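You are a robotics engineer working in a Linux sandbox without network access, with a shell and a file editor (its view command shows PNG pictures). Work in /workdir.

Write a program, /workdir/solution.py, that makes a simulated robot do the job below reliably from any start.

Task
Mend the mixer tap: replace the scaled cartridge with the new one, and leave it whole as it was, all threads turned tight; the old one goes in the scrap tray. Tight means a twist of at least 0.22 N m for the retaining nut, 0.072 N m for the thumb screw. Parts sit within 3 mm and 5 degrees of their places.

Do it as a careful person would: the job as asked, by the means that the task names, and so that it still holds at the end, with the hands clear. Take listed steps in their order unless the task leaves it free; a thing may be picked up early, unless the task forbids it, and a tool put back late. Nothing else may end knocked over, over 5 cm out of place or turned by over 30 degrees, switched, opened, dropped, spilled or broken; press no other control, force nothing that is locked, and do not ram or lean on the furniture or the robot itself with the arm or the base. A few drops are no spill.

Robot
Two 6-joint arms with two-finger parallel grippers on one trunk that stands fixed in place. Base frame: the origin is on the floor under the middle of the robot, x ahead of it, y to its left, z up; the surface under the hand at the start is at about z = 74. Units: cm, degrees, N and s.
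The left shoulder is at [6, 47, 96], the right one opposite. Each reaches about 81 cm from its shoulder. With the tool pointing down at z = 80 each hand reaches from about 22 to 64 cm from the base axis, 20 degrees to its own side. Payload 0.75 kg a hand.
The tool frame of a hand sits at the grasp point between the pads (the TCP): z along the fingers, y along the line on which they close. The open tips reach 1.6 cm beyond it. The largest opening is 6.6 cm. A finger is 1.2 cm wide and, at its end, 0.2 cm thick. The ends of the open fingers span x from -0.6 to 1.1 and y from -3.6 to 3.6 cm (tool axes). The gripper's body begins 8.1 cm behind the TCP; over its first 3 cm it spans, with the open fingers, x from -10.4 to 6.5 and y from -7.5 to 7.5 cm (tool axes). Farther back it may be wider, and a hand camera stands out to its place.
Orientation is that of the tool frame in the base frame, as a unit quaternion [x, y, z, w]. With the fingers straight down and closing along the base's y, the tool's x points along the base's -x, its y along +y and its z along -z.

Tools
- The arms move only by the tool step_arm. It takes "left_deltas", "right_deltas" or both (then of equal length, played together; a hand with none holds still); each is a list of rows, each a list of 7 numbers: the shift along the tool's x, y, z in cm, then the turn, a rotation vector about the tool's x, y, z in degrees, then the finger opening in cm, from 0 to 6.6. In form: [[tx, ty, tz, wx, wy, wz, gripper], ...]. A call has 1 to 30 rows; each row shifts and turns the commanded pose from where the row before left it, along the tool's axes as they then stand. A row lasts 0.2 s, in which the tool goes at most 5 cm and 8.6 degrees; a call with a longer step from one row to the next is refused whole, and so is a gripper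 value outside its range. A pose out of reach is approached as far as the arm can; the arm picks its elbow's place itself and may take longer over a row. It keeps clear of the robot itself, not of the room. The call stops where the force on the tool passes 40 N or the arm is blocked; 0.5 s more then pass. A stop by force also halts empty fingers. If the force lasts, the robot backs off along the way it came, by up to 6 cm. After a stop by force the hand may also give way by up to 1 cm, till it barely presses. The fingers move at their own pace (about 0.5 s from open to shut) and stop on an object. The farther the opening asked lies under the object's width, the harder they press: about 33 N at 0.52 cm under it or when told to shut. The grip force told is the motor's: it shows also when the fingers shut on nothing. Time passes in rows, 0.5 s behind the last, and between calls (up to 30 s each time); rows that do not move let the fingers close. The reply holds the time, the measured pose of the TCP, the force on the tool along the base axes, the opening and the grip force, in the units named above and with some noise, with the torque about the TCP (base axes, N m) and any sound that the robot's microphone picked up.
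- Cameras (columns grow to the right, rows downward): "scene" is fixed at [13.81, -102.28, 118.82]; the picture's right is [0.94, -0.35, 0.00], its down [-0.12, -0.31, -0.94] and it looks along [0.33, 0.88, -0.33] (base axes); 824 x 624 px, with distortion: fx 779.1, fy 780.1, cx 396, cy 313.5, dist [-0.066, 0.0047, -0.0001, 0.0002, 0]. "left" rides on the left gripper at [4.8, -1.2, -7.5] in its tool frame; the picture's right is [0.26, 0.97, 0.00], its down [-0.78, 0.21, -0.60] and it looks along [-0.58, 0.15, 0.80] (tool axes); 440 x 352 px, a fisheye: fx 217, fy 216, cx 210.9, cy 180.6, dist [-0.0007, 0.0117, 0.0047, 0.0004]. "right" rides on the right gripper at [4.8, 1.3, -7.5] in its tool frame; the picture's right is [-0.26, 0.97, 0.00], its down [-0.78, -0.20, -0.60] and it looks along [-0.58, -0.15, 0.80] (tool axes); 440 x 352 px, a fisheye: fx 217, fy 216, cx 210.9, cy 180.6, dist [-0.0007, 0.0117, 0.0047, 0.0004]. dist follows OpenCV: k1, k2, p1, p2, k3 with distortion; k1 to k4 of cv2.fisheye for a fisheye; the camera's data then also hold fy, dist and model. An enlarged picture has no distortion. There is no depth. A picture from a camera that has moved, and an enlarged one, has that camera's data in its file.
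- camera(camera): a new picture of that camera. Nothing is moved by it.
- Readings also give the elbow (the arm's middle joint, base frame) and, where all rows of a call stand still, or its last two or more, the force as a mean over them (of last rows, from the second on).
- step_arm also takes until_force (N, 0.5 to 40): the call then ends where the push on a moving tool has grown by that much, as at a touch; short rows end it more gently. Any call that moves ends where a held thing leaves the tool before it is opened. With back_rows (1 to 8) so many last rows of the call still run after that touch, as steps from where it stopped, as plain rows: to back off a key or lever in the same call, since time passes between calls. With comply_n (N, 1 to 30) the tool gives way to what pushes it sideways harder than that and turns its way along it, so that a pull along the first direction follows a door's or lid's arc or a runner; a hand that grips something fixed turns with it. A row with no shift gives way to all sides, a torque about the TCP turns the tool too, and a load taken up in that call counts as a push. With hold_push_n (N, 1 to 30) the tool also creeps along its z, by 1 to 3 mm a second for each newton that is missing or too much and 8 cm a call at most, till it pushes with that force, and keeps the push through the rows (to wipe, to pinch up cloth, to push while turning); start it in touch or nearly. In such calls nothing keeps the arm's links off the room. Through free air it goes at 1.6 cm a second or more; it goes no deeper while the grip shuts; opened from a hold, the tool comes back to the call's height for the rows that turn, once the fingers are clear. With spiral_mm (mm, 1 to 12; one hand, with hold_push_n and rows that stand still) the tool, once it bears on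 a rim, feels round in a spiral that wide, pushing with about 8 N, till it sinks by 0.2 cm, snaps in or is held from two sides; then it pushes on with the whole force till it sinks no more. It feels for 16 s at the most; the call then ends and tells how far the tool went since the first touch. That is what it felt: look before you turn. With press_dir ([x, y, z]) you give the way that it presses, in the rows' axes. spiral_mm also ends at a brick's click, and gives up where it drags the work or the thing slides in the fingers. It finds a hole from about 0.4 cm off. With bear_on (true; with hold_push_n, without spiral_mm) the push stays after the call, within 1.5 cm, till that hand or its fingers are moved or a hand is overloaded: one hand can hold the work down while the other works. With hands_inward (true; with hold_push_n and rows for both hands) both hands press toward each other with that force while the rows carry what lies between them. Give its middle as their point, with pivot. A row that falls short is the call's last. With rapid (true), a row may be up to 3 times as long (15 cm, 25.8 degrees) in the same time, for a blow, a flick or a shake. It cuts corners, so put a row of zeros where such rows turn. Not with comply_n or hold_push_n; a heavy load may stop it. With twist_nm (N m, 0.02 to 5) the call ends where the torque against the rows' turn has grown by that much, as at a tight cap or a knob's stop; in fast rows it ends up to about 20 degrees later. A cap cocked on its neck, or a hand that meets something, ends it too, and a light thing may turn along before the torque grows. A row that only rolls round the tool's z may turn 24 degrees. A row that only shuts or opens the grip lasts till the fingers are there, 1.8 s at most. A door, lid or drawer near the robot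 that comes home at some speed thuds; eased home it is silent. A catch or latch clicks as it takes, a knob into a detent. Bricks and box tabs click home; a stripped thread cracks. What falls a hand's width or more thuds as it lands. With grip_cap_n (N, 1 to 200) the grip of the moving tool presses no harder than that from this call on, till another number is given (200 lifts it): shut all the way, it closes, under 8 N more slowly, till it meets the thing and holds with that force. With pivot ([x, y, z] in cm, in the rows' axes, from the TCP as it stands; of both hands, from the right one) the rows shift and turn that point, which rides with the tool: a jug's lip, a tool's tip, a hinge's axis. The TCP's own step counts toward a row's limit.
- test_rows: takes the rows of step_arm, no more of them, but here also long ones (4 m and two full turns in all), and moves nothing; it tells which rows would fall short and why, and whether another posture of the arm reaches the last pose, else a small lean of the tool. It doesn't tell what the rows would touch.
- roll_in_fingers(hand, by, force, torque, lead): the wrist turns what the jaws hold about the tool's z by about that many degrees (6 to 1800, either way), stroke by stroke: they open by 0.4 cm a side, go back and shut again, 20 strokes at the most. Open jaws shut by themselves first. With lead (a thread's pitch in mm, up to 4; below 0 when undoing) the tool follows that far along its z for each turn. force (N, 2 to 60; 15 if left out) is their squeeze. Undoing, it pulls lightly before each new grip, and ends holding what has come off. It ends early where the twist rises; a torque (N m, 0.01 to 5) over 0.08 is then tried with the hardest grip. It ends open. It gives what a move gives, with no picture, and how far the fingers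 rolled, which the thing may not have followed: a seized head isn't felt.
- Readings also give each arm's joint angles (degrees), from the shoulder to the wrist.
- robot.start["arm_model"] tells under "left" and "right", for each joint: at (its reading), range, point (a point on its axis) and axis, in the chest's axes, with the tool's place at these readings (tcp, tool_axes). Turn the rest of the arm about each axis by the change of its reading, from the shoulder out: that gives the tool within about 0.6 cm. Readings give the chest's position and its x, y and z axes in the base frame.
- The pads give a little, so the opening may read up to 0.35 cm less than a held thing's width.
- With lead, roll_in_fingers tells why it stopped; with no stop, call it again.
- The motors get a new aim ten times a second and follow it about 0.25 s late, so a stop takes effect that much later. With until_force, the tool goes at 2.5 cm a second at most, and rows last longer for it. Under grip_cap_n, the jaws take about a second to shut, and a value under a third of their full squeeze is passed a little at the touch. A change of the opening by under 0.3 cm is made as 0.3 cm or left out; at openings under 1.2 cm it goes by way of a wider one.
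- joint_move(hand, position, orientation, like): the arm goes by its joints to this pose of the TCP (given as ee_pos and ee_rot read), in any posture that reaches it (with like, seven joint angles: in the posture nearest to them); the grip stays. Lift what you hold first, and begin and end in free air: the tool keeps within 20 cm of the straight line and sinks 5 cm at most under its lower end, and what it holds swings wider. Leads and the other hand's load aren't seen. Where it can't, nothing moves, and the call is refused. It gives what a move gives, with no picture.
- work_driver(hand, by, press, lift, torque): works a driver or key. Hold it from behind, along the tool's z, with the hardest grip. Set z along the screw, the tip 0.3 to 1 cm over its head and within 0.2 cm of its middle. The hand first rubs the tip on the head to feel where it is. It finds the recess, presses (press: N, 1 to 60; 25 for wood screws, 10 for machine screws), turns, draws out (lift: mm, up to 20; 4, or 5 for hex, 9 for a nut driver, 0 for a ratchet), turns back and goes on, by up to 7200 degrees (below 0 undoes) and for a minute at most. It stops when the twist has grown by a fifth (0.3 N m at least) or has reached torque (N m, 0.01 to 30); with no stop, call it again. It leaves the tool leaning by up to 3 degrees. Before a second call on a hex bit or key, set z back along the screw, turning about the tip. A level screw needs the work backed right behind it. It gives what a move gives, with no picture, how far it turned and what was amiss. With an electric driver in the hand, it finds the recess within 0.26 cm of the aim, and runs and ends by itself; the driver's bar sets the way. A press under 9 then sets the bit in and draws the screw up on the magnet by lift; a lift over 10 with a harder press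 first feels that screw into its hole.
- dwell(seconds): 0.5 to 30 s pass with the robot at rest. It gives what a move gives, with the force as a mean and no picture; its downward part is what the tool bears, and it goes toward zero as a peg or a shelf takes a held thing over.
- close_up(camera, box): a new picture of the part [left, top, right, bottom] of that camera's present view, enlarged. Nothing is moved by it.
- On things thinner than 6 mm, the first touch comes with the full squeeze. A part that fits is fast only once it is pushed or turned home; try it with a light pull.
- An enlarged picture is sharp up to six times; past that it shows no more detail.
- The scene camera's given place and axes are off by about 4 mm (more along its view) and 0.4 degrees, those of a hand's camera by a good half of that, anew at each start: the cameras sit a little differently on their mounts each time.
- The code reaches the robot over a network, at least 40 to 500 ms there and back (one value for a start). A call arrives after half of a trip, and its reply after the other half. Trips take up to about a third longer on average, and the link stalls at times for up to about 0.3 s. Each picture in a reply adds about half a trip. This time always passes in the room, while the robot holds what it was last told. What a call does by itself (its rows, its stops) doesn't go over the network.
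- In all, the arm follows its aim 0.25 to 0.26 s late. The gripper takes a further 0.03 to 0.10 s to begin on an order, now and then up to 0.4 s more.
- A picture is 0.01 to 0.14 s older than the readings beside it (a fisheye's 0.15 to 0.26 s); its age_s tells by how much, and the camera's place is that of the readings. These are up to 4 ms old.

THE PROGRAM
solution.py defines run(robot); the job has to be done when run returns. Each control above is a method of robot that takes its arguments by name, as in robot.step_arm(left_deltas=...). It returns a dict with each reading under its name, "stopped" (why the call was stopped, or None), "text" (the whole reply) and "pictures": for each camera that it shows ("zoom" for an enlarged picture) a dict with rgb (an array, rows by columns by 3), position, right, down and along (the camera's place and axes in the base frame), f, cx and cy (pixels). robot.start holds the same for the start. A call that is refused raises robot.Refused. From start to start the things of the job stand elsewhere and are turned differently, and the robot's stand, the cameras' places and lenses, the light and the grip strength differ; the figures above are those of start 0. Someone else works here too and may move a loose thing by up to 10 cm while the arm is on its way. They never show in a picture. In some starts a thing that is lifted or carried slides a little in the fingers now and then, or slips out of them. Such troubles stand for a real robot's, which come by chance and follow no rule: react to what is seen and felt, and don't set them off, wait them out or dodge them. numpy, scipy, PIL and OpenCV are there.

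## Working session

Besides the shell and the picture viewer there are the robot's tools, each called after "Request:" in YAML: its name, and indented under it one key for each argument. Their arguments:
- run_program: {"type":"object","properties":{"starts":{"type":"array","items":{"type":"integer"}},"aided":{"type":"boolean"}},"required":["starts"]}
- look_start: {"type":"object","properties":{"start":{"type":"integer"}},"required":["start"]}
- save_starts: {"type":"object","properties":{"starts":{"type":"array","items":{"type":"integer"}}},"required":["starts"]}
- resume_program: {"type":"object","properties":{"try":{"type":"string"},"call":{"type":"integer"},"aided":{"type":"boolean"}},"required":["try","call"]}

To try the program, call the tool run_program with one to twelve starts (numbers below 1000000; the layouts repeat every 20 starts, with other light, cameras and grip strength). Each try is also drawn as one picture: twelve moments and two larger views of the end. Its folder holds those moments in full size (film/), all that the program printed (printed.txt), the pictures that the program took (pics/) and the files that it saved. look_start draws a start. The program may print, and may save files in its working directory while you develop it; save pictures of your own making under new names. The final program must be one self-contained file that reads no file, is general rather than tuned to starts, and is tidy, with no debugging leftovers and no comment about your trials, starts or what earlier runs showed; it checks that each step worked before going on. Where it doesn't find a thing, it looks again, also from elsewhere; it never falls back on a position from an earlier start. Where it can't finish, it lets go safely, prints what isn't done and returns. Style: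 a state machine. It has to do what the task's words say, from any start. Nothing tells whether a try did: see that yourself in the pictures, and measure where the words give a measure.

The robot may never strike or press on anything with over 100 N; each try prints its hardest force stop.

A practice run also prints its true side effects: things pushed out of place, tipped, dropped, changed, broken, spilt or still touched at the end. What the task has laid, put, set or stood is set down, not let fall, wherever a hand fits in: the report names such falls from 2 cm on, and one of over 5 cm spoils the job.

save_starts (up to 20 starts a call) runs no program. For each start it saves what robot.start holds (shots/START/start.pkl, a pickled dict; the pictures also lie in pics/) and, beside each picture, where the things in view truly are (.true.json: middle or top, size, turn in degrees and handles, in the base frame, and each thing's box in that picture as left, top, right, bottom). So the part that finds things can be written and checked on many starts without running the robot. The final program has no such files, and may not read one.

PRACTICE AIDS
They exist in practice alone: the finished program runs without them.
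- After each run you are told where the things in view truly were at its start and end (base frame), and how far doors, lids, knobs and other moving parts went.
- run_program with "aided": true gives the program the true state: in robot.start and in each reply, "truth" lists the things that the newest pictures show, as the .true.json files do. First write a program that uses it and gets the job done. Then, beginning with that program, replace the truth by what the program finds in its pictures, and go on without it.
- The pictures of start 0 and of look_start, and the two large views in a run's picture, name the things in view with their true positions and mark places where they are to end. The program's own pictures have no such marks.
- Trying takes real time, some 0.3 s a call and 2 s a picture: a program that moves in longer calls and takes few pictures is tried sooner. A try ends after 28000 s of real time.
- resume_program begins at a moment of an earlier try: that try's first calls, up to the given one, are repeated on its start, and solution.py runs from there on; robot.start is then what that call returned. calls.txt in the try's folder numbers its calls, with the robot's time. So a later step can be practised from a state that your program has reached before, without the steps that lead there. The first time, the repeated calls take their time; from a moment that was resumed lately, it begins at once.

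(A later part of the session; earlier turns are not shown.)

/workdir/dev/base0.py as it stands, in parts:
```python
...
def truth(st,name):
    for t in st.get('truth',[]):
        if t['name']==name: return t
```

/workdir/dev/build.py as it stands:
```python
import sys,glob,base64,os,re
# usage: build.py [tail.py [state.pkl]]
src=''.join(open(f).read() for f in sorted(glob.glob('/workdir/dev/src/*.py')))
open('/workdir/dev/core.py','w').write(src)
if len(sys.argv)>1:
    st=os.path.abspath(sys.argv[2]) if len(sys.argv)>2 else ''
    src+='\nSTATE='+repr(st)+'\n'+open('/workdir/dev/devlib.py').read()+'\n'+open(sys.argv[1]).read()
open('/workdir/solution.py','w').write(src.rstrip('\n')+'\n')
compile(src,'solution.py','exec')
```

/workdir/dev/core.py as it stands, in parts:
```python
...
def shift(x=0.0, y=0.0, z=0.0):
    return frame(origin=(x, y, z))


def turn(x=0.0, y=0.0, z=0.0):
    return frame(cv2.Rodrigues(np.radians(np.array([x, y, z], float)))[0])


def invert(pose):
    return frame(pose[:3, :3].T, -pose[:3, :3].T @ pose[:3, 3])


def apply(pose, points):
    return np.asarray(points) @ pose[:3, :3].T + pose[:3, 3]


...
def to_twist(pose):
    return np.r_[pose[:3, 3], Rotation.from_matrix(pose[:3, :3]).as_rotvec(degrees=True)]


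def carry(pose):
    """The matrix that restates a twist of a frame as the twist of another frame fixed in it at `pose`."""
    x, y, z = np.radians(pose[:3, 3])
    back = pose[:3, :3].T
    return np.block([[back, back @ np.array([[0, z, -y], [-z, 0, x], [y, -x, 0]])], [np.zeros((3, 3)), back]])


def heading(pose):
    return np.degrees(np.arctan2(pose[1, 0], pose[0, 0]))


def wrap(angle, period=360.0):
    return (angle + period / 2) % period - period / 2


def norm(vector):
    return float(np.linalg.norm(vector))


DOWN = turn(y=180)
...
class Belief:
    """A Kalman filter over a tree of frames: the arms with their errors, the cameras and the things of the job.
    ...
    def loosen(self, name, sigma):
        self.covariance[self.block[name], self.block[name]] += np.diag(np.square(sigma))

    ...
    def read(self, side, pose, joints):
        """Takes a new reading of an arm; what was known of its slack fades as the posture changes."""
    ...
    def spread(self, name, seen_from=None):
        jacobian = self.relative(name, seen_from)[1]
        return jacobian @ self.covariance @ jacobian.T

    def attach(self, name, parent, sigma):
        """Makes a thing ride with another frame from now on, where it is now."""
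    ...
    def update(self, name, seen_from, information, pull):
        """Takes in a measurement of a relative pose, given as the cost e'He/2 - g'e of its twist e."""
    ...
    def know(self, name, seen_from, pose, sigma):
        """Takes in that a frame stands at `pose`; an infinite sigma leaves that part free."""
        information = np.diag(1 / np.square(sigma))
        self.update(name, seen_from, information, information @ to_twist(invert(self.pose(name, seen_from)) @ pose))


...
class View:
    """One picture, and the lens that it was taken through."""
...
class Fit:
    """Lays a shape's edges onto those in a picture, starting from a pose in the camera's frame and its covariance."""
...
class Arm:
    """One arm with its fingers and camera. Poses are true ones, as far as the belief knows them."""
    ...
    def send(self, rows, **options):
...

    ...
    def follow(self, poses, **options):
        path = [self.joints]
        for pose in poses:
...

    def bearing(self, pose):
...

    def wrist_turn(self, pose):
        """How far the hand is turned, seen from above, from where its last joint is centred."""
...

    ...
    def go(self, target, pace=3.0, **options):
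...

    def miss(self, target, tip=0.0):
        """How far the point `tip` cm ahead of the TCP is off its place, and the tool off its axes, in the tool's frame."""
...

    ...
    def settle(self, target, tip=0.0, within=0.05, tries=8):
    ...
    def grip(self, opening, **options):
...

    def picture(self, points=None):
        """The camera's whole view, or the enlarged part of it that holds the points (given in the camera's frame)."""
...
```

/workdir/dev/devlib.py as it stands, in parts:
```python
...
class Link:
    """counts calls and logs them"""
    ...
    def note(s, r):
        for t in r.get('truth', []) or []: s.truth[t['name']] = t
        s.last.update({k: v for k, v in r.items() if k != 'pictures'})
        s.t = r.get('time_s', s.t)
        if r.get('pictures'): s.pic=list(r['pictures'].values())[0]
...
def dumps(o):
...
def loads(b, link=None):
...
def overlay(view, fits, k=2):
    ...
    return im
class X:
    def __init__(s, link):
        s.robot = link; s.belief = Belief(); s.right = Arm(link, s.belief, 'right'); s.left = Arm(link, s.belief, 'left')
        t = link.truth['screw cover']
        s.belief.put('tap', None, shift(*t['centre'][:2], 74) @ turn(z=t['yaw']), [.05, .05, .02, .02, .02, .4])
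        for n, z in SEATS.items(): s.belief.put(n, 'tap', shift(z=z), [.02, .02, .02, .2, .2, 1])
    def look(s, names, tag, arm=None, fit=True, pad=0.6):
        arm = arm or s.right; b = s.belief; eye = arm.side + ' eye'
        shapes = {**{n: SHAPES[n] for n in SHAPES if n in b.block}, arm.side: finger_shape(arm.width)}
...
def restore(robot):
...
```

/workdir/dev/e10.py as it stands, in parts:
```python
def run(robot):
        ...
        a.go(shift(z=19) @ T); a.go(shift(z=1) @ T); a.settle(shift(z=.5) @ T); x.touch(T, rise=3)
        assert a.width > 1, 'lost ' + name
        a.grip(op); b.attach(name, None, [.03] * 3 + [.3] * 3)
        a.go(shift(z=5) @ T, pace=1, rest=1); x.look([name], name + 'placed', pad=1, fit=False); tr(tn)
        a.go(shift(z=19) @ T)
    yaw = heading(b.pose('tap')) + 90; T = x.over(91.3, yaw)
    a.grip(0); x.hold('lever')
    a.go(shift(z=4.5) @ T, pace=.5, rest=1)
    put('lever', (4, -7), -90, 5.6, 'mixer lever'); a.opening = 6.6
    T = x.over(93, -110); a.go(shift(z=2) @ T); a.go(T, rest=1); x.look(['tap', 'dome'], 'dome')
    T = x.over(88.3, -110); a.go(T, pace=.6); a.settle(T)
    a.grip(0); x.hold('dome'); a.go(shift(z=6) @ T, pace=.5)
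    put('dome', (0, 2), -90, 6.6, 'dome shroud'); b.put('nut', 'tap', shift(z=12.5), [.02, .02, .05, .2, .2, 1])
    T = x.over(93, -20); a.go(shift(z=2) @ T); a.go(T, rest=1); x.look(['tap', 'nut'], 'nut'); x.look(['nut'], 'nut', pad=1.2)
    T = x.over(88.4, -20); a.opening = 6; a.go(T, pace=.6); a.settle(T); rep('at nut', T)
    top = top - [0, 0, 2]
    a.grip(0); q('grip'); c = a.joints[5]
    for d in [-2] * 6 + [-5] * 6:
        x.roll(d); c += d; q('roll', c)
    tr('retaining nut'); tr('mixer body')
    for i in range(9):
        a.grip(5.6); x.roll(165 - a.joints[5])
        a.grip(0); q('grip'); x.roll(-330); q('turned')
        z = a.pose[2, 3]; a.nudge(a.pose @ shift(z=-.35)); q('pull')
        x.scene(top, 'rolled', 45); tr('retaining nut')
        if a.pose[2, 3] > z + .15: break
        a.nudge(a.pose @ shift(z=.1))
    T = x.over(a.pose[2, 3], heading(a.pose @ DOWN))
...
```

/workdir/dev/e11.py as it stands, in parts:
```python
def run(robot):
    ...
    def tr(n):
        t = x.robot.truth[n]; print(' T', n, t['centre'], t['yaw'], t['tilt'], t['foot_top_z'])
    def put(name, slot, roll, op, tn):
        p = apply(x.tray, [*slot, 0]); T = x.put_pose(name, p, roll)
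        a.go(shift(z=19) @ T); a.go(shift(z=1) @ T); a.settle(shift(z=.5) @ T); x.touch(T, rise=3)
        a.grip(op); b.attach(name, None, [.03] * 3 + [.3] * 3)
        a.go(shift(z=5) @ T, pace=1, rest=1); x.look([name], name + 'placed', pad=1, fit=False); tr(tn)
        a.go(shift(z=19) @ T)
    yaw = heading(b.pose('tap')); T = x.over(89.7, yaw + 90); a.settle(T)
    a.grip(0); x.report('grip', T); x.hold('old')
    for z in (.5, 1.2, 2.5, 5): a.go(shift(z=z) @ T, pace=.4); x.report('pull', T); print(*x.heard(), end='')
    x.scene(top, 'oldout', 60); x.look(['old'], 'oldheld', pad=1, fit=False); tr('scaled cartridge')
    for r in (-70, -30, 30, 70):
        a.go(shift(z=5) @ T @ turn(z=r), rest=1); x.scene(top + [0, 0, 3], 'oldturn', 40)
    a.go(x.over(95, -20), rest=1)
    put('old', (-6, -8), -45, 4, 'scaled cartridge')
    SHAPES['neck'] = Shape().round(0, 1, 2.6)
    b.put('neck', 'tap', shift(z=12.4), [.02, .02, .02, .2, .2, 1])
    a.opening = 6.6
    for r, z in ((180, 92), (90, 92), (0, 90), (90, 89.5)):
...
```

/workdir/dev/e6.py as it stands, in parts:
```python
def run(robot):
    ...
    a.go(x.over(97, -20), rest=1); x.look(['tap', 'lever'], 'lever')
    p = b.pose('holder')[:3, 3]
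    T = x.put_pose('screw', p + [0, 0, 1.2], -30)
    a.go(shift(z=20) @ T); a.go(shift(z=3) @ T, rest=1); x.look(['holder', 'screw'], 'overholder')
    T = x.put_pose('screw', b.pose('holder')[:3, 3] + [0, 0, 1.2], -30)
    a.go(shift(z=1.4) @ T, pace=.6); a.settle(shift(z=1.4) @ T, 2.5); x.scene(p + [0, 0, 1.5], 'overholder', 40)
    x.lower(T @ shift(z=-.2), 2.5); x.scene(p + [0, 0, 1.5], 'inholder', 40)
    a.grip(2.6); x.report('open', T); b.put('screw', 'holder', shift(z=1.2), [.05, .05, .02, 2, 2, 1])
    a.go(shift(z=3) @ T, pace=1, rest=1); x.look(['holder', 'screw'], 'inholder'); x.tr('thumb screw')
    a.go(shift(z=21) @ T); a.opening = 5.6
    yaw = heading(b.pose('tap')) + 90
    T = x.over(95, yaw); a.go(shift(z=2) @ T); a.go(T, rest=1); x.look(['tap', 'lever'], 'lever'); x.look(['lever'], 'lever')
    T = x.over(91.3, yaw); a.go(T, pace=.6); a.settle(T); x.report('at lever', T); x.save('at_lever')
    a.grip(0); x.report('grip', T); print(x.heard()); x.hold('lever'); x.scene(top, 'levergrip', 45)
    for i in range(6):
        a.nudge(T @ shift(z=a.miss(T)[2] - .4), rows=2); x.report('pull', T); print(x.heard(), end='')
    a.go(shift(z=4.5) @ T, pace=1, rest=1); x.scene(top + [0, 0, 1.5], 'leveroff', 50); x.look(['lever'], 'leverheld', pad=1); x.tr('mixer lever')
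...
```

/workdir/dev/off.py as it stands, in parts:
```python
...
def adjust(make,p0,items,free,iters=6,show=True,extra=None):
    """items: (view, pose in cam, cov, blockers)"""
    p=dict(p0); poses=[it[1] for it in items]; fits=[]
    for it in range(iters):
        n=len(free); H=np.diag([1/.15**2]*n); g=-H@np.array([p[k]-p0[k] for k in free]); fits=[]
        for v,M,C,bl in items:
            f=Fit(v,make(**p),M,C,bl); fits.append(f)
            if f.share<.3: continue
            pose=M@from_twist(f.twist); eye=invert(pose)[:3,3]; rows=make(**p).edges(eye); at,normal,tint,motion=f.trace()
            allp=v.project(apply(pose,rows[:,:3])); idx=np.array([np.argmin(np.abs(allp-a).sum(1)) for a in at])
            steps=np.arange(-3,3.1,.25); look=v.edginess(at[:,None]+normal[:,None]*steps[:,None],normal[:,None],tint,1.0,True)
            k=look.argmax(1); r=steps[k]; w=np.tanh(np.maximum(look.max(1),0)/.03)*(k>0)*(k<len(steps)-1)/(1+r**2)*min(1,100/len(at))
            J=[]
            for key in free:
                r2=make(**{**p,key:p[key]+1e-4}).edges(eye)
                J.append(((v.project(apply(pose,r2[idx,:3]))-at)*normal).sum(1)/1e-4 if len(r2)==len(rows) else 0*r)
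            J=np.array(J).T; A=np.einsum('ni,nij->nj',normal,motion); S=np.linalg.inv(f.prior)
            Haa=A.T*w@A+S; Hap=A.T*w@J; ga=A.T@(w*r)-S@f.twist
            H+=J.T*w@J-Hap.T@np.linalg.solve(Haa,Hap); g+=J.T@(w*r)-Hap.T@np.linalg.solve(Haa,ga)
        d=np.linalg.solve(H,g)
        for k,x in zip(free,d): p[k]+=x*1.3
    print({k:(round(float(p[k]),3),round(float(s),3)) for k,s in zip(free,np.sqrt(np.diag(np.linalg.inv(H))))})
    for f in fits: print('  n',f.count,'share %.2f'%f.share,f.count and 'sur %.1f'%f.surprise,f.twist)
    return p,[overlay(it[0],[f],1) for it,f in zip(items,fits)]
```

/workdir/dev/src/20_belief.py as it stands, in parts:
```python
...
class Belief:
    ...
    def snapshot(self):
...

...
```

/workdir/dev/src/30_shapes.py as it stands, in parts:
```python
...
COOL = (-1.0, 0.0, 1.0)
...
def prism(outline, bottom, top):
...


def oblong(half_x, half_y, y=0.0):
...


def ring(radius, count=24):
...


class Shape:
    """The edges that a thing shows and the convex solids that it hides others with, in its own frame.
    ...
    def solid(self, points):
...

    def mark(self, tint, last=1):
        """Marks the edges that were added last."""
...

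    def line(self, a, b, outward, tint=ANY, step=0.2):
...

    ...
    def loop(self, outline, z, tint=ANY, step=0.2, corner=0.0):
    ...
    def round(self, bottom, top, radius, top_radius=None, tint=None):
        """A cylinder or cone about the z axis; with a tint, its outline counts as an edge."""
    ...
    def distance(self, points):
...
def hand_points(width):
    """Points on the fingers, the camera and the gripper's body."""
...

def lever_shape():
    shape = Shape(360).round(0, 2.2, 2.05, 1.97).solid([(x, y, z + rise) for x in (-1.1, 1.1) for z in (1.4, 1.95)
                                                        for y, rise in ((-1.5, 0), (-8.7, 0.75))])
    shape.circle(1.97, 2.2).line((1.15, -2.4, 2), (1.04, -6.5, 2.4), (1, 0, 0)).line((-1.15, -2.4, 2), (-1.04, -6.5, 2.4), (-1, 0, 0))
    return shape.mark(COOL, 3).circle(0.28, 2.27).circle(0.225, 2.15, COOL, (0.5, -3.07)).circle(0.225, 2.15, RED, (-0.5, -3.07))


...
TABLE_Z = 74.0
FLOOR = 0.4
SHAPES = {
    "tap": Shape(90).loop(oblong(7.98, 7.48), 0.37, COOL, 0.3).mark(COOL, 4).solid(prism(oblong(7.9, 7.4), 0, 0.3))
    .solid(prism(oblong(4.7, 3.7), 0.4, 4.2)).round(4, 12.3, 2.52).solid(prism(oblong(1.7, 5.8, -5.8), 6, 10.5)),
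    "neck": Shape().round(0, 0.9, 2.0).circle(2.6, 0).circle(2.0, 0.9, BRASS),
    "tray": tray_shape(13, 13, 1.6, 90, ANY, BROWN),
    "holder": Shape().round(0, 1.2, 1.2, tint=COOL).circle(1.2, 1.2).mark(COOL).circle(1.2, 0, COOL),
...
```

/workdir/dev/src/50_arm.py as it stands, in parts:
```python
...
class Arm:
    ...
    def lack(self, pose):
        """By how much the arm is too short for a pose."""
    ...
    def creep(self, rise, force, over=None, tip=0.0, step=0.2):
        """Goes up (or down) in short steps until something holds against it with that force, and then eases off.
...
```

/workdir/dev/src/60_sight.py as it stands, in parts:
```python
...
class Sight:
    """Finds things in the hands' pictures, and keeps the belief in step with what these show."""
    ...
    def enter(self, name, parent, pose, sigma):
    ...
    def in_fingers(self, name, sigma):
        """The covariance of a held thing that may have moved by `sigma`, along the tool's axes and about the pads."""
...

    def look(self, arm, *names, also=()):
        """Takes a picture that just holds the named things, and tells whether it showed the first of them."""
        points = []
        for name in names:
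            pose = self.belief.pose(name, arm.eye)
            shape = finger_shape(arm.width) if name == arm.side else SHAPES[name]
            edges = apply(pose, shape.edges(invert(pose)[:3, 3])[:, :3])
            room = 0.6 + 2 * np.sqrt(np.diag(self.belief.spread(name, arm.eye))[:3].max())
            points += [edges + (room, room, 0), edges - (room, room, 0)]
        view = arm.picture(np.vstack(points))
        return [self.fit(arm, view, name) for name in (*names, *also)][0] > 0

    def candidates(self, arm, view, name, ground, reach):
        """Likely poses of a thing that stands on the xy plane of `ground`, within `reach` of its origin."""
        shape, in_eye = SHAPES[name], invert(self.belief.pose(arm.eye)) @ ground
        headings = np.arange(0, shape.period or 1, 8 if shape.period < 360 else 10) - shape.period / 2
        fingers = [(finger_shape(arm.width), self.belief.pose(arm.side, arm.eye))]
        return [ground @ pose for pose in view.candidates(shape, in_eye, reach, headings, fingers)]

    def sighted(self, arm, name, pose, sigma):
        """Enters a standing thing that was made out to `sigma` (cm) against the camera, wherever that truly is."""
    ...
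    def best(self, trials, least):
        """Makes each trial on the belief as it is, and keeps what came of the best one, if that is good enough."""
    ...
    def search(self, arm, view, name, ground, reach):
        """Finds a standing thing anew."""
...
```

```bash
cd /workdir; python3 - <<'EOF'
p='dev/src/30_shapes.py'; s=open(p).read()
i=s.index('    "tap": Shape(90)'); j=s.index('    "neck"')
s=s[:i]+'    "plate": tap_shape(10),\n    "tap": tap_shape(1),\n'+s[j:]
s=s.replace('''def lever_shape():''','''def tap_shape(rough):
    shape = Shape(180, rough).loop(oblong(7.98, 7.48), 0.37, COOL, 0.3).mark(COOL, 4).solid(prism(oblong(7.9, 7.4), 0, 0.3))
    shape.solid(prism(oblong(4.7, 3.7), 0.4, 4.2)).round(4, 12.3, 2.52)
    return shape.solid(prism(oblong(1.7, 5.8, -5.8), 6, 10.5)) if rough == 1 else shape


def lever_shape():''')
open(p,'w').write(s)
p='dev/src/60_sight.py'; s=open(p).read()
s=s.replace("np.arange(0, shape.period or 1, 8 if shape.period < 360 else 10)","np.arange(0, shape.period or 1, 10)")
s=s.replace('''    def look(self, arm, *names, also=()):
        """Takes a picture that just holds the named things, and tells whether it showed the first of them."""
        points = []''','''    def enlarge(self, arm, *names, room=0.6):
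        """Takes a picture that just holds the named things."""
        points = []''')
s=s.replace('''            room = 0.6 + 2 * np.sqrt(np.diag(self.belief.spread(name, arm.eye))[:3].max())
            points += [edges + (room, room, 0), edges - (room, room, 0)]
        view = arm.picture(np.vstack(points))
''','''            margin = room + 2 * np.sqrt(np.diag(self.belief.spread(name, arm.eye))[:3].max())
            points += [edges + (margin, margin, 0), edges - (margin, margin, 0)]
        return arm.picture(np.vstack(points))

    def look(self, arm, *names, also=()):
        """Measures the named things in a new picture, and tells whether it showed the first of them."""
        view = self.enlarge(arm, *names)
''')
open(p,'w').write(s)
EOF
cat > dev/src/70_job.py <<'EOF'


# ---------------------------------------------------------------- the job

class Setback(Exception):
    """A step did not work."""


class Thread(NamedTuple):
    length: float
    pitch: float
    light_grip: float
    tight: float


class Part(NamedTuple):
    seat: float          # height of its foot over the table when it is fitted
    depth: float         # how far it slides on from the first touch to its seat
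    hold: float          # height of the TCP over its foot
    width: float         # opening of the fingers on it
    rolls: tuple = ()    # headings of the hand against its own; any, if none is given
    thread: Thread = None
    snap: bool = False


CARTRIDGE = Part(10.4, 3.0, 6.7, 0.95, (90, 0, 180, -90))
PARTS = {
    "old": CARTRIDGE,
    "new": CARTRIDGE,
    "nut": Part(12.5, 1.4, 1.9, 4.6, thread=Thread(0.6, 0.15, 8, 0.4)),
    "dome": Part(12.4, 1.7, 1.9, 5.16, snap=True),
    "lever": Part(15.2, 1.8, 2.0, 4.0, (90,)),
    "screw": Part(17.5, 1.0, 1.85, 1.45, thread=Thread(0.35, 0.075, 8, 0.13)),
    "cover": Part(17.5, 0.9, 1.9, 2.3, snap=True),
}
AS_FOUND = ["old", "nut", "dome", "lever", "screw", "cover"]
MENDED = ["new"] + AS_FOUND[1:]
SEATED = np.array([0.02, 0.02, 0.03, 0.2, 0.2, 1.5])


def hand_at(point, roll):
    return shift(*point) @ turn(z=roll) @ DOWN


class Cell:
    """The two arms among the things on the table: where they may go, and how they find, take and set down a thing."""
    HIGH = 102.0

    def __init__(self, robot):
        self.belief = Belief()
        self.sight = Sight(self.belief)
        self.right, self.left = Arm(robot, self.belief, "right"), Arm(robot, self.belief, "left")
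        self.stack = list(AS_FOUND)

    def pose(self, name):
        return self.belief.pose(name)

    def held(self, arm):
        return next((name for name in self.sight.things if self.belief.parent[name] == arm.side), None)

    def clearance(self, points, *ignored):
        return min(SHAPES[name].distance(apply(invert(self.pose(name)), points)) for name in self.sight.things
                   if name not in ignored and self.belief.parent[name] not in self.belief.chains)

    def travel(self, arm, target):
        """Goes up, across and down, high enough over everything near the way."""
        start, name = arm.pose, self.held(arm)
        hang = 1.6 if name is None else max(1.6, self.belief.local[name][2, 3] + (name == "screw"))
        way = np.linspace(start[:2, 3], target[:2, 3], 30)
        height = max(start[2, 3], target[2, 3])
        for other in self.sight.things - {name}:
            corners = apply(self.pose(other), SHAPES[other].corners)
            gaps = np.linalg.norm(corners[:, None, :2] - way, axis=-1).min(axis=1)
            height = max(height, *(corners[:, 2] + 1.5 + np.where(gaps < 11, hang, np.where(gaps < 15, -5, -99))))
        poses = [start]
        for pose in (shift(z=height - start[2, 3]) @ start, shift(z=height - target[2, 3]) @ target, target):
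            if norm(to_twist(invert(poses[-1]) @ pose) * [1, 1, 1, 0.2, 0.2, 0.2]) > 0.3 or pose is target:
                poses += arm.line(pose, poses[-1])
        arm.follow(poses[1:], rest=1)
        self.check_move(arm)

    def check_move(self, arm):
        name = self.held(arm)
        if name and arm.width < PARTS[name].width - 0.45:
            raise Setback(f"the {name} left the fingers")
        if arm.stopped:
            raise Setback(f"the {arm.side} arm was stopped: {arm.stopped}")

    def park(self, arm):
        arm.opening = arm.OPEN if self.held(arm) is None else arm.opening
        self.travel(arm, hand_at((30, 0.75 * arm.chain.shoulder[1], self.HIGH + 2), 0))

    def view_from(self, arm, point, height, roll):
        """Brings the camera over a point, with the TCP at that height."""
        self.travel(arm, hand_at((*point[:2], height), roll) @ shift(x=0.2 * (height - point[2]) - 4))

    def hunt(self, arm, name, ground, reach, height):
        """Looks for a standing thing round the origin of `ground`, from one place after another."""
        centre = ground[:3, 3]
        for x, y, swing in ((0, 0, 0), (-8, 8, 70), (-8, -8, -70), (6, 0, 0)):
            spot = centre + (x, y, 0)
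            self.view_from(arm, spot, height, arm.bearing(shift(*spot)) + swing)
            if self.sight.search(arm, arm.picture(), name, ground, reach):
                return
        raise Setback(f"the {name} was not found")

    # ------------------------------------------------------------ the tap

    def seat(self, name):
        self.sight.enter(name, "tap", shift(z=PARTS[name].seat), SEATED)

    def top(self):
        """What can be seen at the top of the tap."""
        shown = self.stack[-1:] + ["lever"] * (self.stack[-1:] in (["screw"], ["cover"]))
        return shown + ["neck"] * (len(self.stack) < 2)

    def find_tap(self, first_view=None):
        arm, sight = self.right, self.sight
        ground = self.pose("tap") if "tap" in sight.things else shift(40, -10, TABLE_Z)
        sight.things -= {"tap", "neck", *self.stack}
        if first_view is None or not sight.search(arm, first_view, "plate", ground, 24):
            self.hunt(arm, "plate", ground, 24, self.HIGH)
        self.view_from(arm, self.pose("plate")[:3, 3] + (0, 0, 18), self.HIGH - 1, arm.bearing(self.pose("plate")))
        view = sight.enlarge(arm, "plate", room=4)
        sight.search(arm, view, "plate", self.pose("plate"), 6)
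        sight.things.remove("plate")
        plate = self.pose("plate")

        def trial(angle):
            sight.sighted(arm, "tap", plate @ turn(z=angle), 0.4)
            sight.enter("neck", "tap", shift(z=12.4), SEATED / 4)
            for name in self.stack:
                self.seat(name)
            return sight.fit(arm, view, "tap") + (sight.fit(arm, view, "lever", 0.3) if "lever" in self.stack else 0.5)
        angles = (0, 90, 180, 270) if "lever" in self.stack else [90 * round(heading(invert(plate) @ ground) / 90)]
        if not sight.best([lambda angle=angle: trial(angle) for angle in angles], 1.2):
            raise Setback("the tap was not made out")

    def over_tap(self, height, swing):
        tap = self.pose("tap")
        return hand_at(tap[:3, 3] + (0, 0, height), self.right.bearing(tap) + swing)

    def calibrate(self):
        """Looks at the tap with the hand turned several ways, which tells the errors of the arm and its camera."""
        arm = self.right
        for height, swing in ((25, -40), (24, -130), (23, 130), (22.5, 40)):
            self.travel(arm, self.over_tap(height, swing))
            if not self.sight.look(arm, "tap", self.top()[0], "right", also=self.top()[1:]):
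                raise Setback("the tap is not where it was")
            self.sight.look(arm, *self.top())

    def sight_tap(self, arm):
        top = self.top()
        if not self.sight.look(arm, "tap", top[0], also=top[1:]):
            raise Setback("the tap is not where it was")

    # ------------------------------------------------------------ taking and setting down

    def opening_for(self, name):
        return min(Arm.OPEN, PARTS[name].width + 1.6)

    def grip_pose(self, name, roll):
        return hand_at(self.pose(name)[:3, 3] + (0, 0, PARTS[name].hold), roll)

    def choose_roll(self, arm, name, wanted):
        """The hand's heading for a grip: one that the wrist can do, with room for the fingers, near the wanted one."""
        rolls = [heading(self.pose(name)) + roll for roll in PARTS[name].rolls] or wanted + np.arange(0, 360, 30)
        beneath = [name, "holder", "tap", "neck", *self.stack] if name in self.stack else [name, "holder"]

        def cost(roll):
            pose = self.grip_pose(name, roll)
            room = self.clearance(apply(pose, hand_points(self.opening_for(name))), *beneath)
            return 1000 * (abs(arm.wrist_turn(pose)) > arm.SWING + 1) - 300 * min(room, 1.0) + abs(wrap(roll - wanted))
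        return min(rolls, key=cost)

    def approach(self, arm, name, wanted):
        """Brings the open fingers round a thing, looking at it on the way."""
        roll = self.choose_roll(arm, name, wanted)
        arm.opening = self.opening_for(name)
        self.travel(arm, shift(z=3.5 + (name in self.stack)) @ self.grip_pose(name, roll))
        if name in self.stack:
            self.sight_tap(arm)
        if not self.sight.look(arm, name):
            raise Setback(f"the {name} is not where it was")
        roll = self.choose_roll(arm, name, roll)
        if norm(arm.miss(self.grip_pose(name, roll))[:2]) > 0.4:
            arm.go(shift(z=3) @ self.grip_pose(name, roll), pace=1, rest=1)
            self.sight.look(arm, name)
        arm.go(shift(z=0.2) @ self.grip_pose(name, roll), pace=0.6)
        self.check_move(arm)
        arm.settle(self.grip_pose(name, roll), 1.6, 0.07)

    def close_on(self, arm, name, force=200):
        arm.grip(0, grip_cap_n=force)
        if abs(arm.width - PARTS[name].width) > 0.35:
            width = arm.width
            arm.grip(self.opening_for(name))
            raise Setback(f"the fingers shut to {width} cm, which is not the {name}")

    def hold(self, arm, name):
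        """Notes that a thing now rides between the fingers."""
        self.belief.attach(name, arm.side, np.zeros(6))
        self.belief.loosen(name, self.sight.in_fingers(name, [0.03, 0.15, 0.03, 0.4, 0.6, 2]))
        local = self.belief.local[name]
        pad = shift(z=PARTS[name].hold - 1.4)
        row = local[:3, :3][1] @ carry(pad)[:3] / 0.02
        self.belief.update(name, arm.side, np.outer(row, row), -row * (local @ pad)[1, 3] / 0.02)

    def lift(self, arm, name, height):
        arm.go(shift(z=height) @ arm.pose, pace=0.4, rest=1)
        self.check_move(arm)
        self.sight.look(arm, name)

    def placing(self, name, pose):
        """The tool's pose that puts the held thing at `pose`."""
        return pose @ invert(self.belief.local[name])

    def upright(self, name, point, roll):
        """The pose of the held thing, standing at a point, in which the hand has that heading."""
        return shift(*point) @ turn(z=roll - heading(self.placing(name, np.eye(4)) @ DOWN))

    def set_down(self, arm, name, pose):
        tip = self.belief.local[name][2, 3]
        self.travel(arm, self.placing(name, shift(z=2) @ pose))
        self.sight.look(arm, name)
        arm.go(self.placing(name, shift(z=0.7) @ pose), pace=0.5)
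        arm.settle(self.placing(name, shift(z=0.5) @ pose), tip, 0.25)
        self.check_move(arm)
        if arm.creep(-1.8, 3, tip=tip):
            raise Setback(f"the {name} did not come to stand")
        self.belief.know(name, None, pose, [np.inf, np.inf, 0.08, np.inf, np.inf, np.inf])
        self.let_go(arm, name, None, 0.05)
        self.belief.loosen(name, [0.05, 0.05, 1, 10, 10, 0.5])
        self.belief.know(name, None, shift(z=pose[2, 3] - self.pose(name)[2, 3]) @ shift(*self.pose(name)[:3, 3])
                         @ turn(z=heading(self.pose(name))), [np.inf, np.inf, 0.02, 0.05, 0.05, np.inf])
        self.withdraw(arm, 3.5)
        if not self.sight.look(arm, name):
            raise Setback(f"the {name} does not stand where it was set")

    def let_go(self, arm, name, parent, sigma):
        self.belief.attach(name, parent, np.full(6, sigma))
        arm.grip(self.opening_for(name))

    def withdraw(self, arm, height):
        arm.go(shift(z=height) @ arm.pose, pace=0.8, rest=1)

    def free_place(self, name, points, roll, merit):
        """Where among the points the held thing and the hand have room, and `merit` is highest."""
        def worth(point):
            pose = self.upright(name, point, roll)
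            hand = apply(self.placing(name, pose), hand_points(self.opening_for(name)))
            return 10 * min(3.5, self.clearance(np.vstack([hand, apply(pose, SHAPES[name].corners)]))) + merit(point)
        return self.upright(name, max(points, key=worth), roll)

    # ------------------------------------------------------------ fitting and threads

    def mount(self, arm, name, base, seat, roll, rest):
        """Lowers the held part onto the axis of `base` until it is `rest` cm over its seat."""
        part = PARTS[name]
        spin = 0.0 if part.rolls else heading(invert(self.pose(base)) @ self.upright(name, (0, 0, 0), roll))

        def tool(height):
            return self.placing(name, self.pose(base) @ shift(z=seat + height) @ turn(z=spin))

        def height():
            return self.belief.pose(name, base)[2, 3] - seat
        tip = self.belief.local[name][2, 3] + (name == "screw")
        self.travel(arm, tool(part.depth + 2.0) @ shift(x=-3.5))
        if base == "tap":
            self.sight_tap(arm)
        if not self.sight.look(arm, *(self.top() if base == "tap" else [base])) and base != "tap":
            raise Setback(f"the {base} is not where it was")
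        arm.go(tool(part.depth + 1.0), pace=1, rest=1)
        self.sight.look(arm, name)
        arm.go(tool(part.depth + 0.5), pace=0.4)
        self.check_move(arm)
        for attempt, offset in enumerate([(0, 0), *ring(0.08, 6), *ring(0.16, 8)]):
            aim = shift(*offset) @ tool(0)
            arm.settle(shift(z=max(height(), part.depth * (attempt == 0)) + 0.25) @ aim, tip, 0.04)
            if arm.creep(max(rest, part.depth - 0.7) - height() - 0.1, 5, aim, tip) or height() < rest + 0.2:
                if height() > rest + 0.9:
                    arm.go(shift(z=rest + 0.6 - height()) @ arm.pose, pace=0.3)
                arm.creep(rest - height() - 0.5, 5, tip=tip)
            self.check_move(arm)
            if height() < rest + 0.2:
                return
        raise Setback(f"the {name} does not go on")

    def regrip(self, arm, name, height, last_joint, force):
        """Opens, swings the last joint back, and grips the part again at that height over its seat."""
        arm.grip(min(Arm.OPEN, PARTS[name].width + 1.1))
        arm.roll(last_joint - arm.joints[5])
        self.belief.local[name] = shift(z=PARTS[name].seat + height)
        arm.settle(self.grip_pose(name, heading(arm.pose @ DOWN)), 1.6, 0.07, 3)
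        self.close_on(arm, name, force)

    def unscrew(self, arm, name):
        thread, risen = PARTS[name].thread, 0.0
        while risen < 2 * thread.length:
            angle = arm.joints[5] + arm.SWING
            arm.roll(-angle)
            risen += thread.pitch * angle / 360
            if risen > thread.length:
                self.belief.local[name] = shift(z=PARTS[name].seat + thread.length)
                self.belief.loosen(name, [0.03, 0.03, 0.1, 0.5, 0.5, 0])
                before = self.belief.snapshot()
                self.hold(arm, name)
                if arm.creep(0.5, 6):
                    return
                self.belief.restore(before)
                arm.grip(0)
            self.regrip(arm, name, min(risen, thread.length), arm.SWING, 200)
        raise Setback(f"the {name} does not come off")

    def screw_in(self, arm, name):
        thread, sunk = PARTS[name].thread, 0.0
        self.belief.attach(name, "tap", np.zeros(6))
        self.seat(name)
        arm.send([[0, 0, 0.1, 0, 0, 0]])
        for _ in range(9):
            angle = arm.SWING - arm.joints[5]
            arm.roll(angle)
            arm.send([np.zeros(6)])
            sunk += thread.pitch * angle / 360
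            if sunk > 0.5 * thread.length and arm.torque[2] > 0.07 and self.tighten(arm, name):
                return
            self.regrip(arm, name, max(0.0, thread.length - sunk), -arm.SWING, thread.light_grip)
        raise Setback(f"the {name} does not get tight")

    def tighten(self, arm, name):
        thread = PARTS[name].thread
        self.regrip(arm, name, 0.0, 0.0, 200)
        for _ in range(30):
            arm.roll(2.0)
            if arm.torque[2] > thread.tight:
                return True
        return False


class Job:
    """The state machine: each state does one step, checks it, and names the next."""

    def __init__(self, robot):
        self.cell = Cell(robot)
        self.scrapped = False

    def run(self):
        state = self.survey
        while state:
            state = state()

    def survey(self):
        cell, arm = self.cell, self.cell.right
        ground = shift(40, -42, TABLE_Z) @ turn(z=-90)
        cell.sight.search(arm, arm.lens, "tray", ground, 22)
        cell.travel(cell.left, hand_at((30, 35, cell.HIGH + 2), 0))
        cell.find_tap(arm.lens)
        cell.calibrate()
        return self.survey_trays

    def survey_trays(self):
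        cell, arm, sight = self.cell, self.cell.right, self.cell.sight
        cell.hunt(cell.left, "scrap", shift(38, 20, TABLE_Z), 22, cell.HIGH)
        cell.park(cell.left)
        cell.hunt(arm, "tray", cell.pose("tray") if "tray" in sight.things else shift(40, -42, TABLE_Z) @ turn(z=-90), 20, 98)
        view = sight.enlarge(arm, "tray")
        for name in ("new", "holder"):
            floor = cell.pose("tray") @ shift(z=FLOOR)
            if not sight.search(arm, view, name, floor, 17):
                cell.hunt(arm, name, floor, 22, 90)
        return self.take_off

    def take_off(self):
        cell, arm = self.cell, self.cell.right
        name, part = cell.stack[-1], PARTS[cell.stack[-1]]
        cell.approach(arm, name, arm.bearing(cell.pose("tap")) - arm.SWING + 8 if part.thread else heading(cell.pose("tap")) + 90)
        cell.close_on(arm, name)
        if part.thread:
            cell.unscrew(arm, name)
        else:
            cell.hold(arm, name)
            if not arm.creep(0.5, 15):
                raise Setback(f"the {name} does not come off")
        cell.stack.pop()
        cell.lift(arm, name, part.depth + 1.0)
        return self.hand_over if name == "old" else self.put_aside

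    def put_aside(self):
        cell, arm = self.cell, self.cell.right
        name = cell.held(arm)
        if name == "screw":
            cell.mount(arm, name, "holder", 1.2, -90, 0.0)
            cell.let_go(arm, name, None, 0.05)
            cell.withdraw(arm, 3)
            if not cell.sight.look(arm, name):
                raise Setback("the screw does not stand in its holder")
        else:
            tap = cell.pose("tap")[:3, 3]
            points = apply(cell.pose("tray"), [(x, y, FLOOR) for x in np.arange(-9, 9.1, 1.5) for y in np.arange(-9, 9.1, 1.5)])
            cell.set_down(arm, name, cell.free_place(name, points, -90, lambda point: -0.1 * norm(point - tap)))
        return self.take_off

    def hand_over(self):
        """The right arm cannot reach the scrap tray: it stands the old cartridge where the left one can take it."""
        cell = self.cell
        corners = np.vstack([apply(cell.pose(name), SHAPES[name].corners)[:, :2] for name in ("tap", "tray", "scrap")])
        table = ConvexHull(corners).equations
        points = [np.array([x, y, TABLE_Z]) for x in range(20, 56) for y in range(-16, 16)
                  if (table @ (x, y, 1)).max() < -1.5 and cell.right.lack(hand_at((x, y, 84), 0)) < -1]
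        pose = cell.free_place("old", points, -45, lambda point: -max(-2, cell.left.lack(hand_at(point + (0, 0, 8), 0))))
        roll = cell.left.bearing(pose)
        cell.set_down(cell.right, "old", cell.upright("old", pose[:3, 3], roll))
        cell.park(cell.right)
        return self.scrap

    def scrap(self):
        cell, arm = self.cell, self.cell.left
        place = cell.pose("old")
        cell.view_from(arm, place[:3, 3] + (0, 0, 6), 90, arm.bearing(place))
        cell.sight.look(arm, "tap", "left")
        cell.approach(arm, "old", arm.bearing(place))
        cell.close_on(arm, "old")
        cell.hold(arm, "old")
        cell.lift(arm, "old", 2)
        tray = cell.pose("scrap")
        cell.view_from(arm, tray[:3, 3], 92, arm.bearing(tray))
        if not cell.sight.look(arm, "scrap"):
            raise Setback("the scrap tray is not where it was")
        cell.set_down(arm, "old", cell.upright("old", apply(cell.pose("scrap"), [0, 0, FLOOR]), arm.bearing(tray)))
        cell.park(arm)
        self.scrapped = True
        return self.fetch

    def fetch(self):
        cell, arm = self.cell, self.cell.right
        name = MENDED[len(cell.stack)]
        cell.approach(arm, name, heading(cell.pose(name)) + 90 if PARTS[name].rolls else -90)
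        cell.close_on(arm, name)
        cell.hold(arm, name)
        cell.lift(arm, name, 2.2 if name == "screw" else 1.5)
        return self.fit

    def fit(self):
        cell, arm = self.cell, self.cell.right
        name = cell.held(arm)
        part = PARTS[name]
        roll = arm.bearing(cell.pose("tap")) + 100 if part.thread else heading(cell.pose("tap")) + 90
        cell.mount(arm, name, "tap", part.seat, roll, part.thread.length if part.thread else 0.15 * part.snap)
        if part.thread:
            cell.screw_in(arm, name)
        elif part.snap:
            arm.creep(-0.8, 22)
        cell.let_go(arm, name, "tap", 0.05)
        cell.seat(name)
        cell.stack.append(name)
        cell.withdraw(arm, 3.5)
        if not cell.sight.look(arm, name):
            raise Setback(f"the {name} is not in its place")
        return self.finish if cell.stack == MENDED else self.fetch

    def finish(self):
        self.cell.park(self.cell.right)


def run(robot):
    Job(robot).run()
EOF
cat > dev/tail.py <<'EOF'
# ---- dev instrumentation
import traceback, functools
L = None
def say(*a): print(f'[{L.n} {L.t:.0f}s]', *a, file=L.out, flush=True)
_fits = []
_Fit0 = Fit.__init__
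def _Fit1(s, *a): _Fit0(s, *a); _fits.append(s)
Fit.__init__ = _Fit1
_fit0 = Sight.fit
def _fit1(s, arm, view, name, *a):
    _fits.clear(); r = _fit0(s, arm, view, name, *a)
    f = _fits[-1] if len(_fits) > 1 and _fits[-1].share > _fits[0].share + .03 else _fits[0]
    say('   fit', name, 'OK' if r else 'FAIL', 'n', f.count, 'share', *['%.2f' % g.share for g in _fits], 'sur %.1f' % f.surprise, f.twist)
    if not hasattr(view, 'tag'):
        view.tag = f'{L.n:03d}_{name}'; view.fits = {}
    if name not in view.fits or view.fits[name].share <= f.share: view.fits[name] = f
    cv2.imwrite(view.tag + '.jpg', overlay(view, view.fits.values(), 1), [1, 85])
    return r
Sight.fit = _fit1
_pic0 = Arm.picture
def _pic1(s, *a):
    v = _pic0(s, *a)
    open(f'{L.n:03d}.pkl', 'wb').write(dumps(dict(view=v, belief=s.belief, width=s.width, side=s.side, things=set(J.cell.sight.things), truth=L.truth)))
    return v
Arm.picture = _pic1
def _view_get(s): return {k: v for k, v in s.__dict__.items() if k not in ('log', 'light', 'fits', 'tag')}
View.__getstate__ = _view_get
NAMES = dict(old='scaled cartridge', new='new cartridge', nut='retaining nut', dome='dome shroud', lever='mixer lever', screw='thumb screw', cover='screw cover')
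def status(a):
    return f'p{a.pose[:3, 3]} F{a.force} Tz {a.torque[2]} q6 {a.joints[5]:.1f} w {a.width} {a.squeeze} {a.stopped or ""} ' + ' '.join(l for l in a.text.split('\n') if 'heard' in l)
def trace(cls, name, after=None, before=False):
    f = getattr(cls, name)
    @functools.wraps(f)
    def g(s, *a, **k):
        short = [x.side if isinstance(x, Arm) else round(x, 2) if isinstance(x, float) else x for x in a if not isinstance(x, (np.ndarray, View, list))]
        if before: say(name, *short)
        r = f(s, *a, **k)
        if after: say(' ', name, *short, '->', *after(s, a, r))
        return r
    setattr(cls, name, g)
for n in ('approach', 'mount', 'set_down', 'unscrew', 'screw_in', 'tighten', 'hunt', 'find_tap', 'calibrate'): trace(Cell, n, before=True)
trace(Arm, 'settle', lambda s, a, r: [s.miss(a[0], a[1] if len(a) > 1 else 0)])
trace(Arm, 'creep', lambda s, a, r: [r, status(s)])
trace(Arm, 'roll', lambda s, a, r: [status(s)])
trace(Cell, 'close_on', lambda s, a, r: [status(a[0])])
trace(Cell, 'lift', lambda s, a, r: [to_twist(s.belief.local[a[1]] @ DOWN)[:3], s.belief.local[a[1]][:3, 2]])
_look0 = Sight.look
def _look1(s, arm, *names, **k):
    r = _look0(s, arm, *names, **k); n = names[0]; t = L.fresh.get(NAMES.get(n))
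    if t: P = s.belief.pose(n); say('   truth', n, t['centre'], t['foot_top_z'], 'yaw', t['yaw'], 'tilt', t['tilt'], '| belief', P[:3, 3], 'yaw %.0f tilt %.1f' % (heading(P), np.degrees(np.arccos(min(1, P[2, 2])))))
    return r
Sight.look = _look1
def drive(job, state):
    try:
        while state:
            say('== STATE', state.__name__, job.cell.stack)
            open(f'state_{L.n:03d}_{state.__name__}.bin', 'wb').write(dumps((L.n, L.truth, job, state.__name__)))
            state = state()
    except Exception as e:
        say('EXC', traceback.format_exc()); print('EXC at', L.n, repr(e))
    print('end', L.n, job.cell.stack)
def begin(robot):
    global L, J
    L = Link(robot); L.out = open('log.txt', 'w')
    if STATE:
        L.n, tr, J, name = loads(open(STATE, 'rb').read(), L); L.truth = {**tr, **L.truth}; return getattr(J, name)
    J = Job(L); return J.survey
def run(robot):
    state = begin(robot); drive(J, state)
EOF
python3 - <<'EOF'
p='/workdir/dev/devlib.py'; s=open(p).read()
s=s[:s.index('class X:')]
s=s.replace("        for t in r.get('truth', []) or []: s.truth[t['name']] = t\n","        s.fresh = {t['name']: t for t in r.get('truth', []) or []}; s.truth.update(s.fresh)\n")
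open(p,'w').write(s)
EOF
python3 dev/build.py dev/tail.py; python3 -m pyflakes dev/core.py 2>&1 | head
```

```text
python3.13: No module named pyflakes
```

Request:
run_program:
  starts: [0,4]
  aided: true

```text
start 0: the program ran to its end; ended at 691 s after 380 calls; force stops 0; side effects: mx cartridge is still touched; picture: runs/016_start0/film.png
truly, at the start (base frame, cm): mixer body middle [39.0, -11.0, 80.7], turned -146.0 degrees; new cartridge middle [55.6, -55.8, 77.7], turned -88.0 degrees; mixer lever middle [38.2, -9.8, 90.7], turned -146.0 degrees; dome shroud middle [40.1, -12.6, 87.8], turned -146.0 degrees; screw cover middle [40.1, -12.6, 92.2], turned -146.0 degrees; scrap top [42.9, 16.4, 74.4], turned -79.0 degrees; scrap tray middle [42.9, 16.4, 75.5], turned -79.0 degrees; brown parts tray middle [47.2, -48.1, 74.8], turned -88.0 degrees
truly, at the end (base frame, cm): mixer body middle [38.8, -10.7, 81.1], turned -147.0 degrees; new cartridge middle [39.5, -11.8, 88.2], turned -146.0 degrees; mixer lever middle [43.0, -51.0, 75.9], turned 179.0 degrees; retaining nut middle [30.1, -10.1, 75.3], turned 133.0 degrees; dome shroud middle [51.6, -47.9, 75.7], turned 179.0 degrees; thumb screw middle [55.4, -39.2, 75.6], turned 49.0 degrees; screw cover middle [42.2, -40.9, 75.1], turned -180.0 degrees; scaled cartridge middle [43.1, 16.0, 77.7], turned -130.0 degrees; scrap top [42.9, 16.4, 74.4], turned -79.0 degrees; scrap tray middle [42.9, 16.4, 75.5], turned -79.0 degrees; tap leaflet middle [75.6, -15.7, 87.3], turned -83.0 degrees; brown parts tray middle [47.2, -48.1, 74.8], turned -87.0 degrees
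EXC at 380 Setback('the nut left the fingers')
end 380 ['new']

start 4: the program ran to its end; ended at 747 s after 375 calls; force stops 0; side effects: mx body is still touched; mx cartridge is still touched; picture: runs/016_start4/film.png
truly, at the start (base frame, cm): mixer body middle [37.9, -12.7, 80.7], turned -132.0 degrees; new cartridge middle [44.9, -57.7, 77.7], turned -94.0 degrees; mixer lever middle [36.9, -11.8, 90.7], turned -132.0 degrees; dome shroud middle [39.4, -14.0, 87.8], turned -132.0 degrees; screw cover middle [39.4, -14.0, 92.2], turned -132.0 degrees; scrap top [35.8, 18.0, 74.4], turned -105.0 degrees; scrap tray middle [35.8, 18.0, 75.5], turned -105.0 degrees; brown parts tray middle [37.5, -49.1, 74.8], turned -94.0 degrees; tap leaflet middle [69.2, -10.4, 87.3], turned -79.0 degrees
truly, at the end (base frame, cm): mixer body middle [38.4, -13.0, 80.7], turned -131.0 degrees; new cartridge middle [39.8, -14.2, 87.7], turned -132.0 degrees; mixer lever middle [34.0, -52.7, 75.9], turned 180.0 degrees; retaining nut middle [26.6, -10.7, 74.8], turned 22.0 degrees; dome shroud middle [43.7, -47.9, 75.7], turned 179.0 degrees; thumb screw middle [46.9, -41.3, 75.6], turned 58.0 degrees; screw cover middle [34.1, -42.6, 75.1], turned 178.0 degrees; scaled cartridge middle [36.1, 17.7, 77.7], turned -137.0 degrees; scrap top [35.8, 18.0, 74.4], turned -105.0 degrees; tap leaflet middle [69.2, -10.4, 87.3], turned -79.0 degrees; scrap tray middle [35.8, 18.0, 75.5], turned -105.0 degrees; brown parts tray middle [37.7, -49.1, 74.8], turned -95.0 degrees
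EXC at 375 Setback('the nut left the fingers')
end 375 ['new']
```

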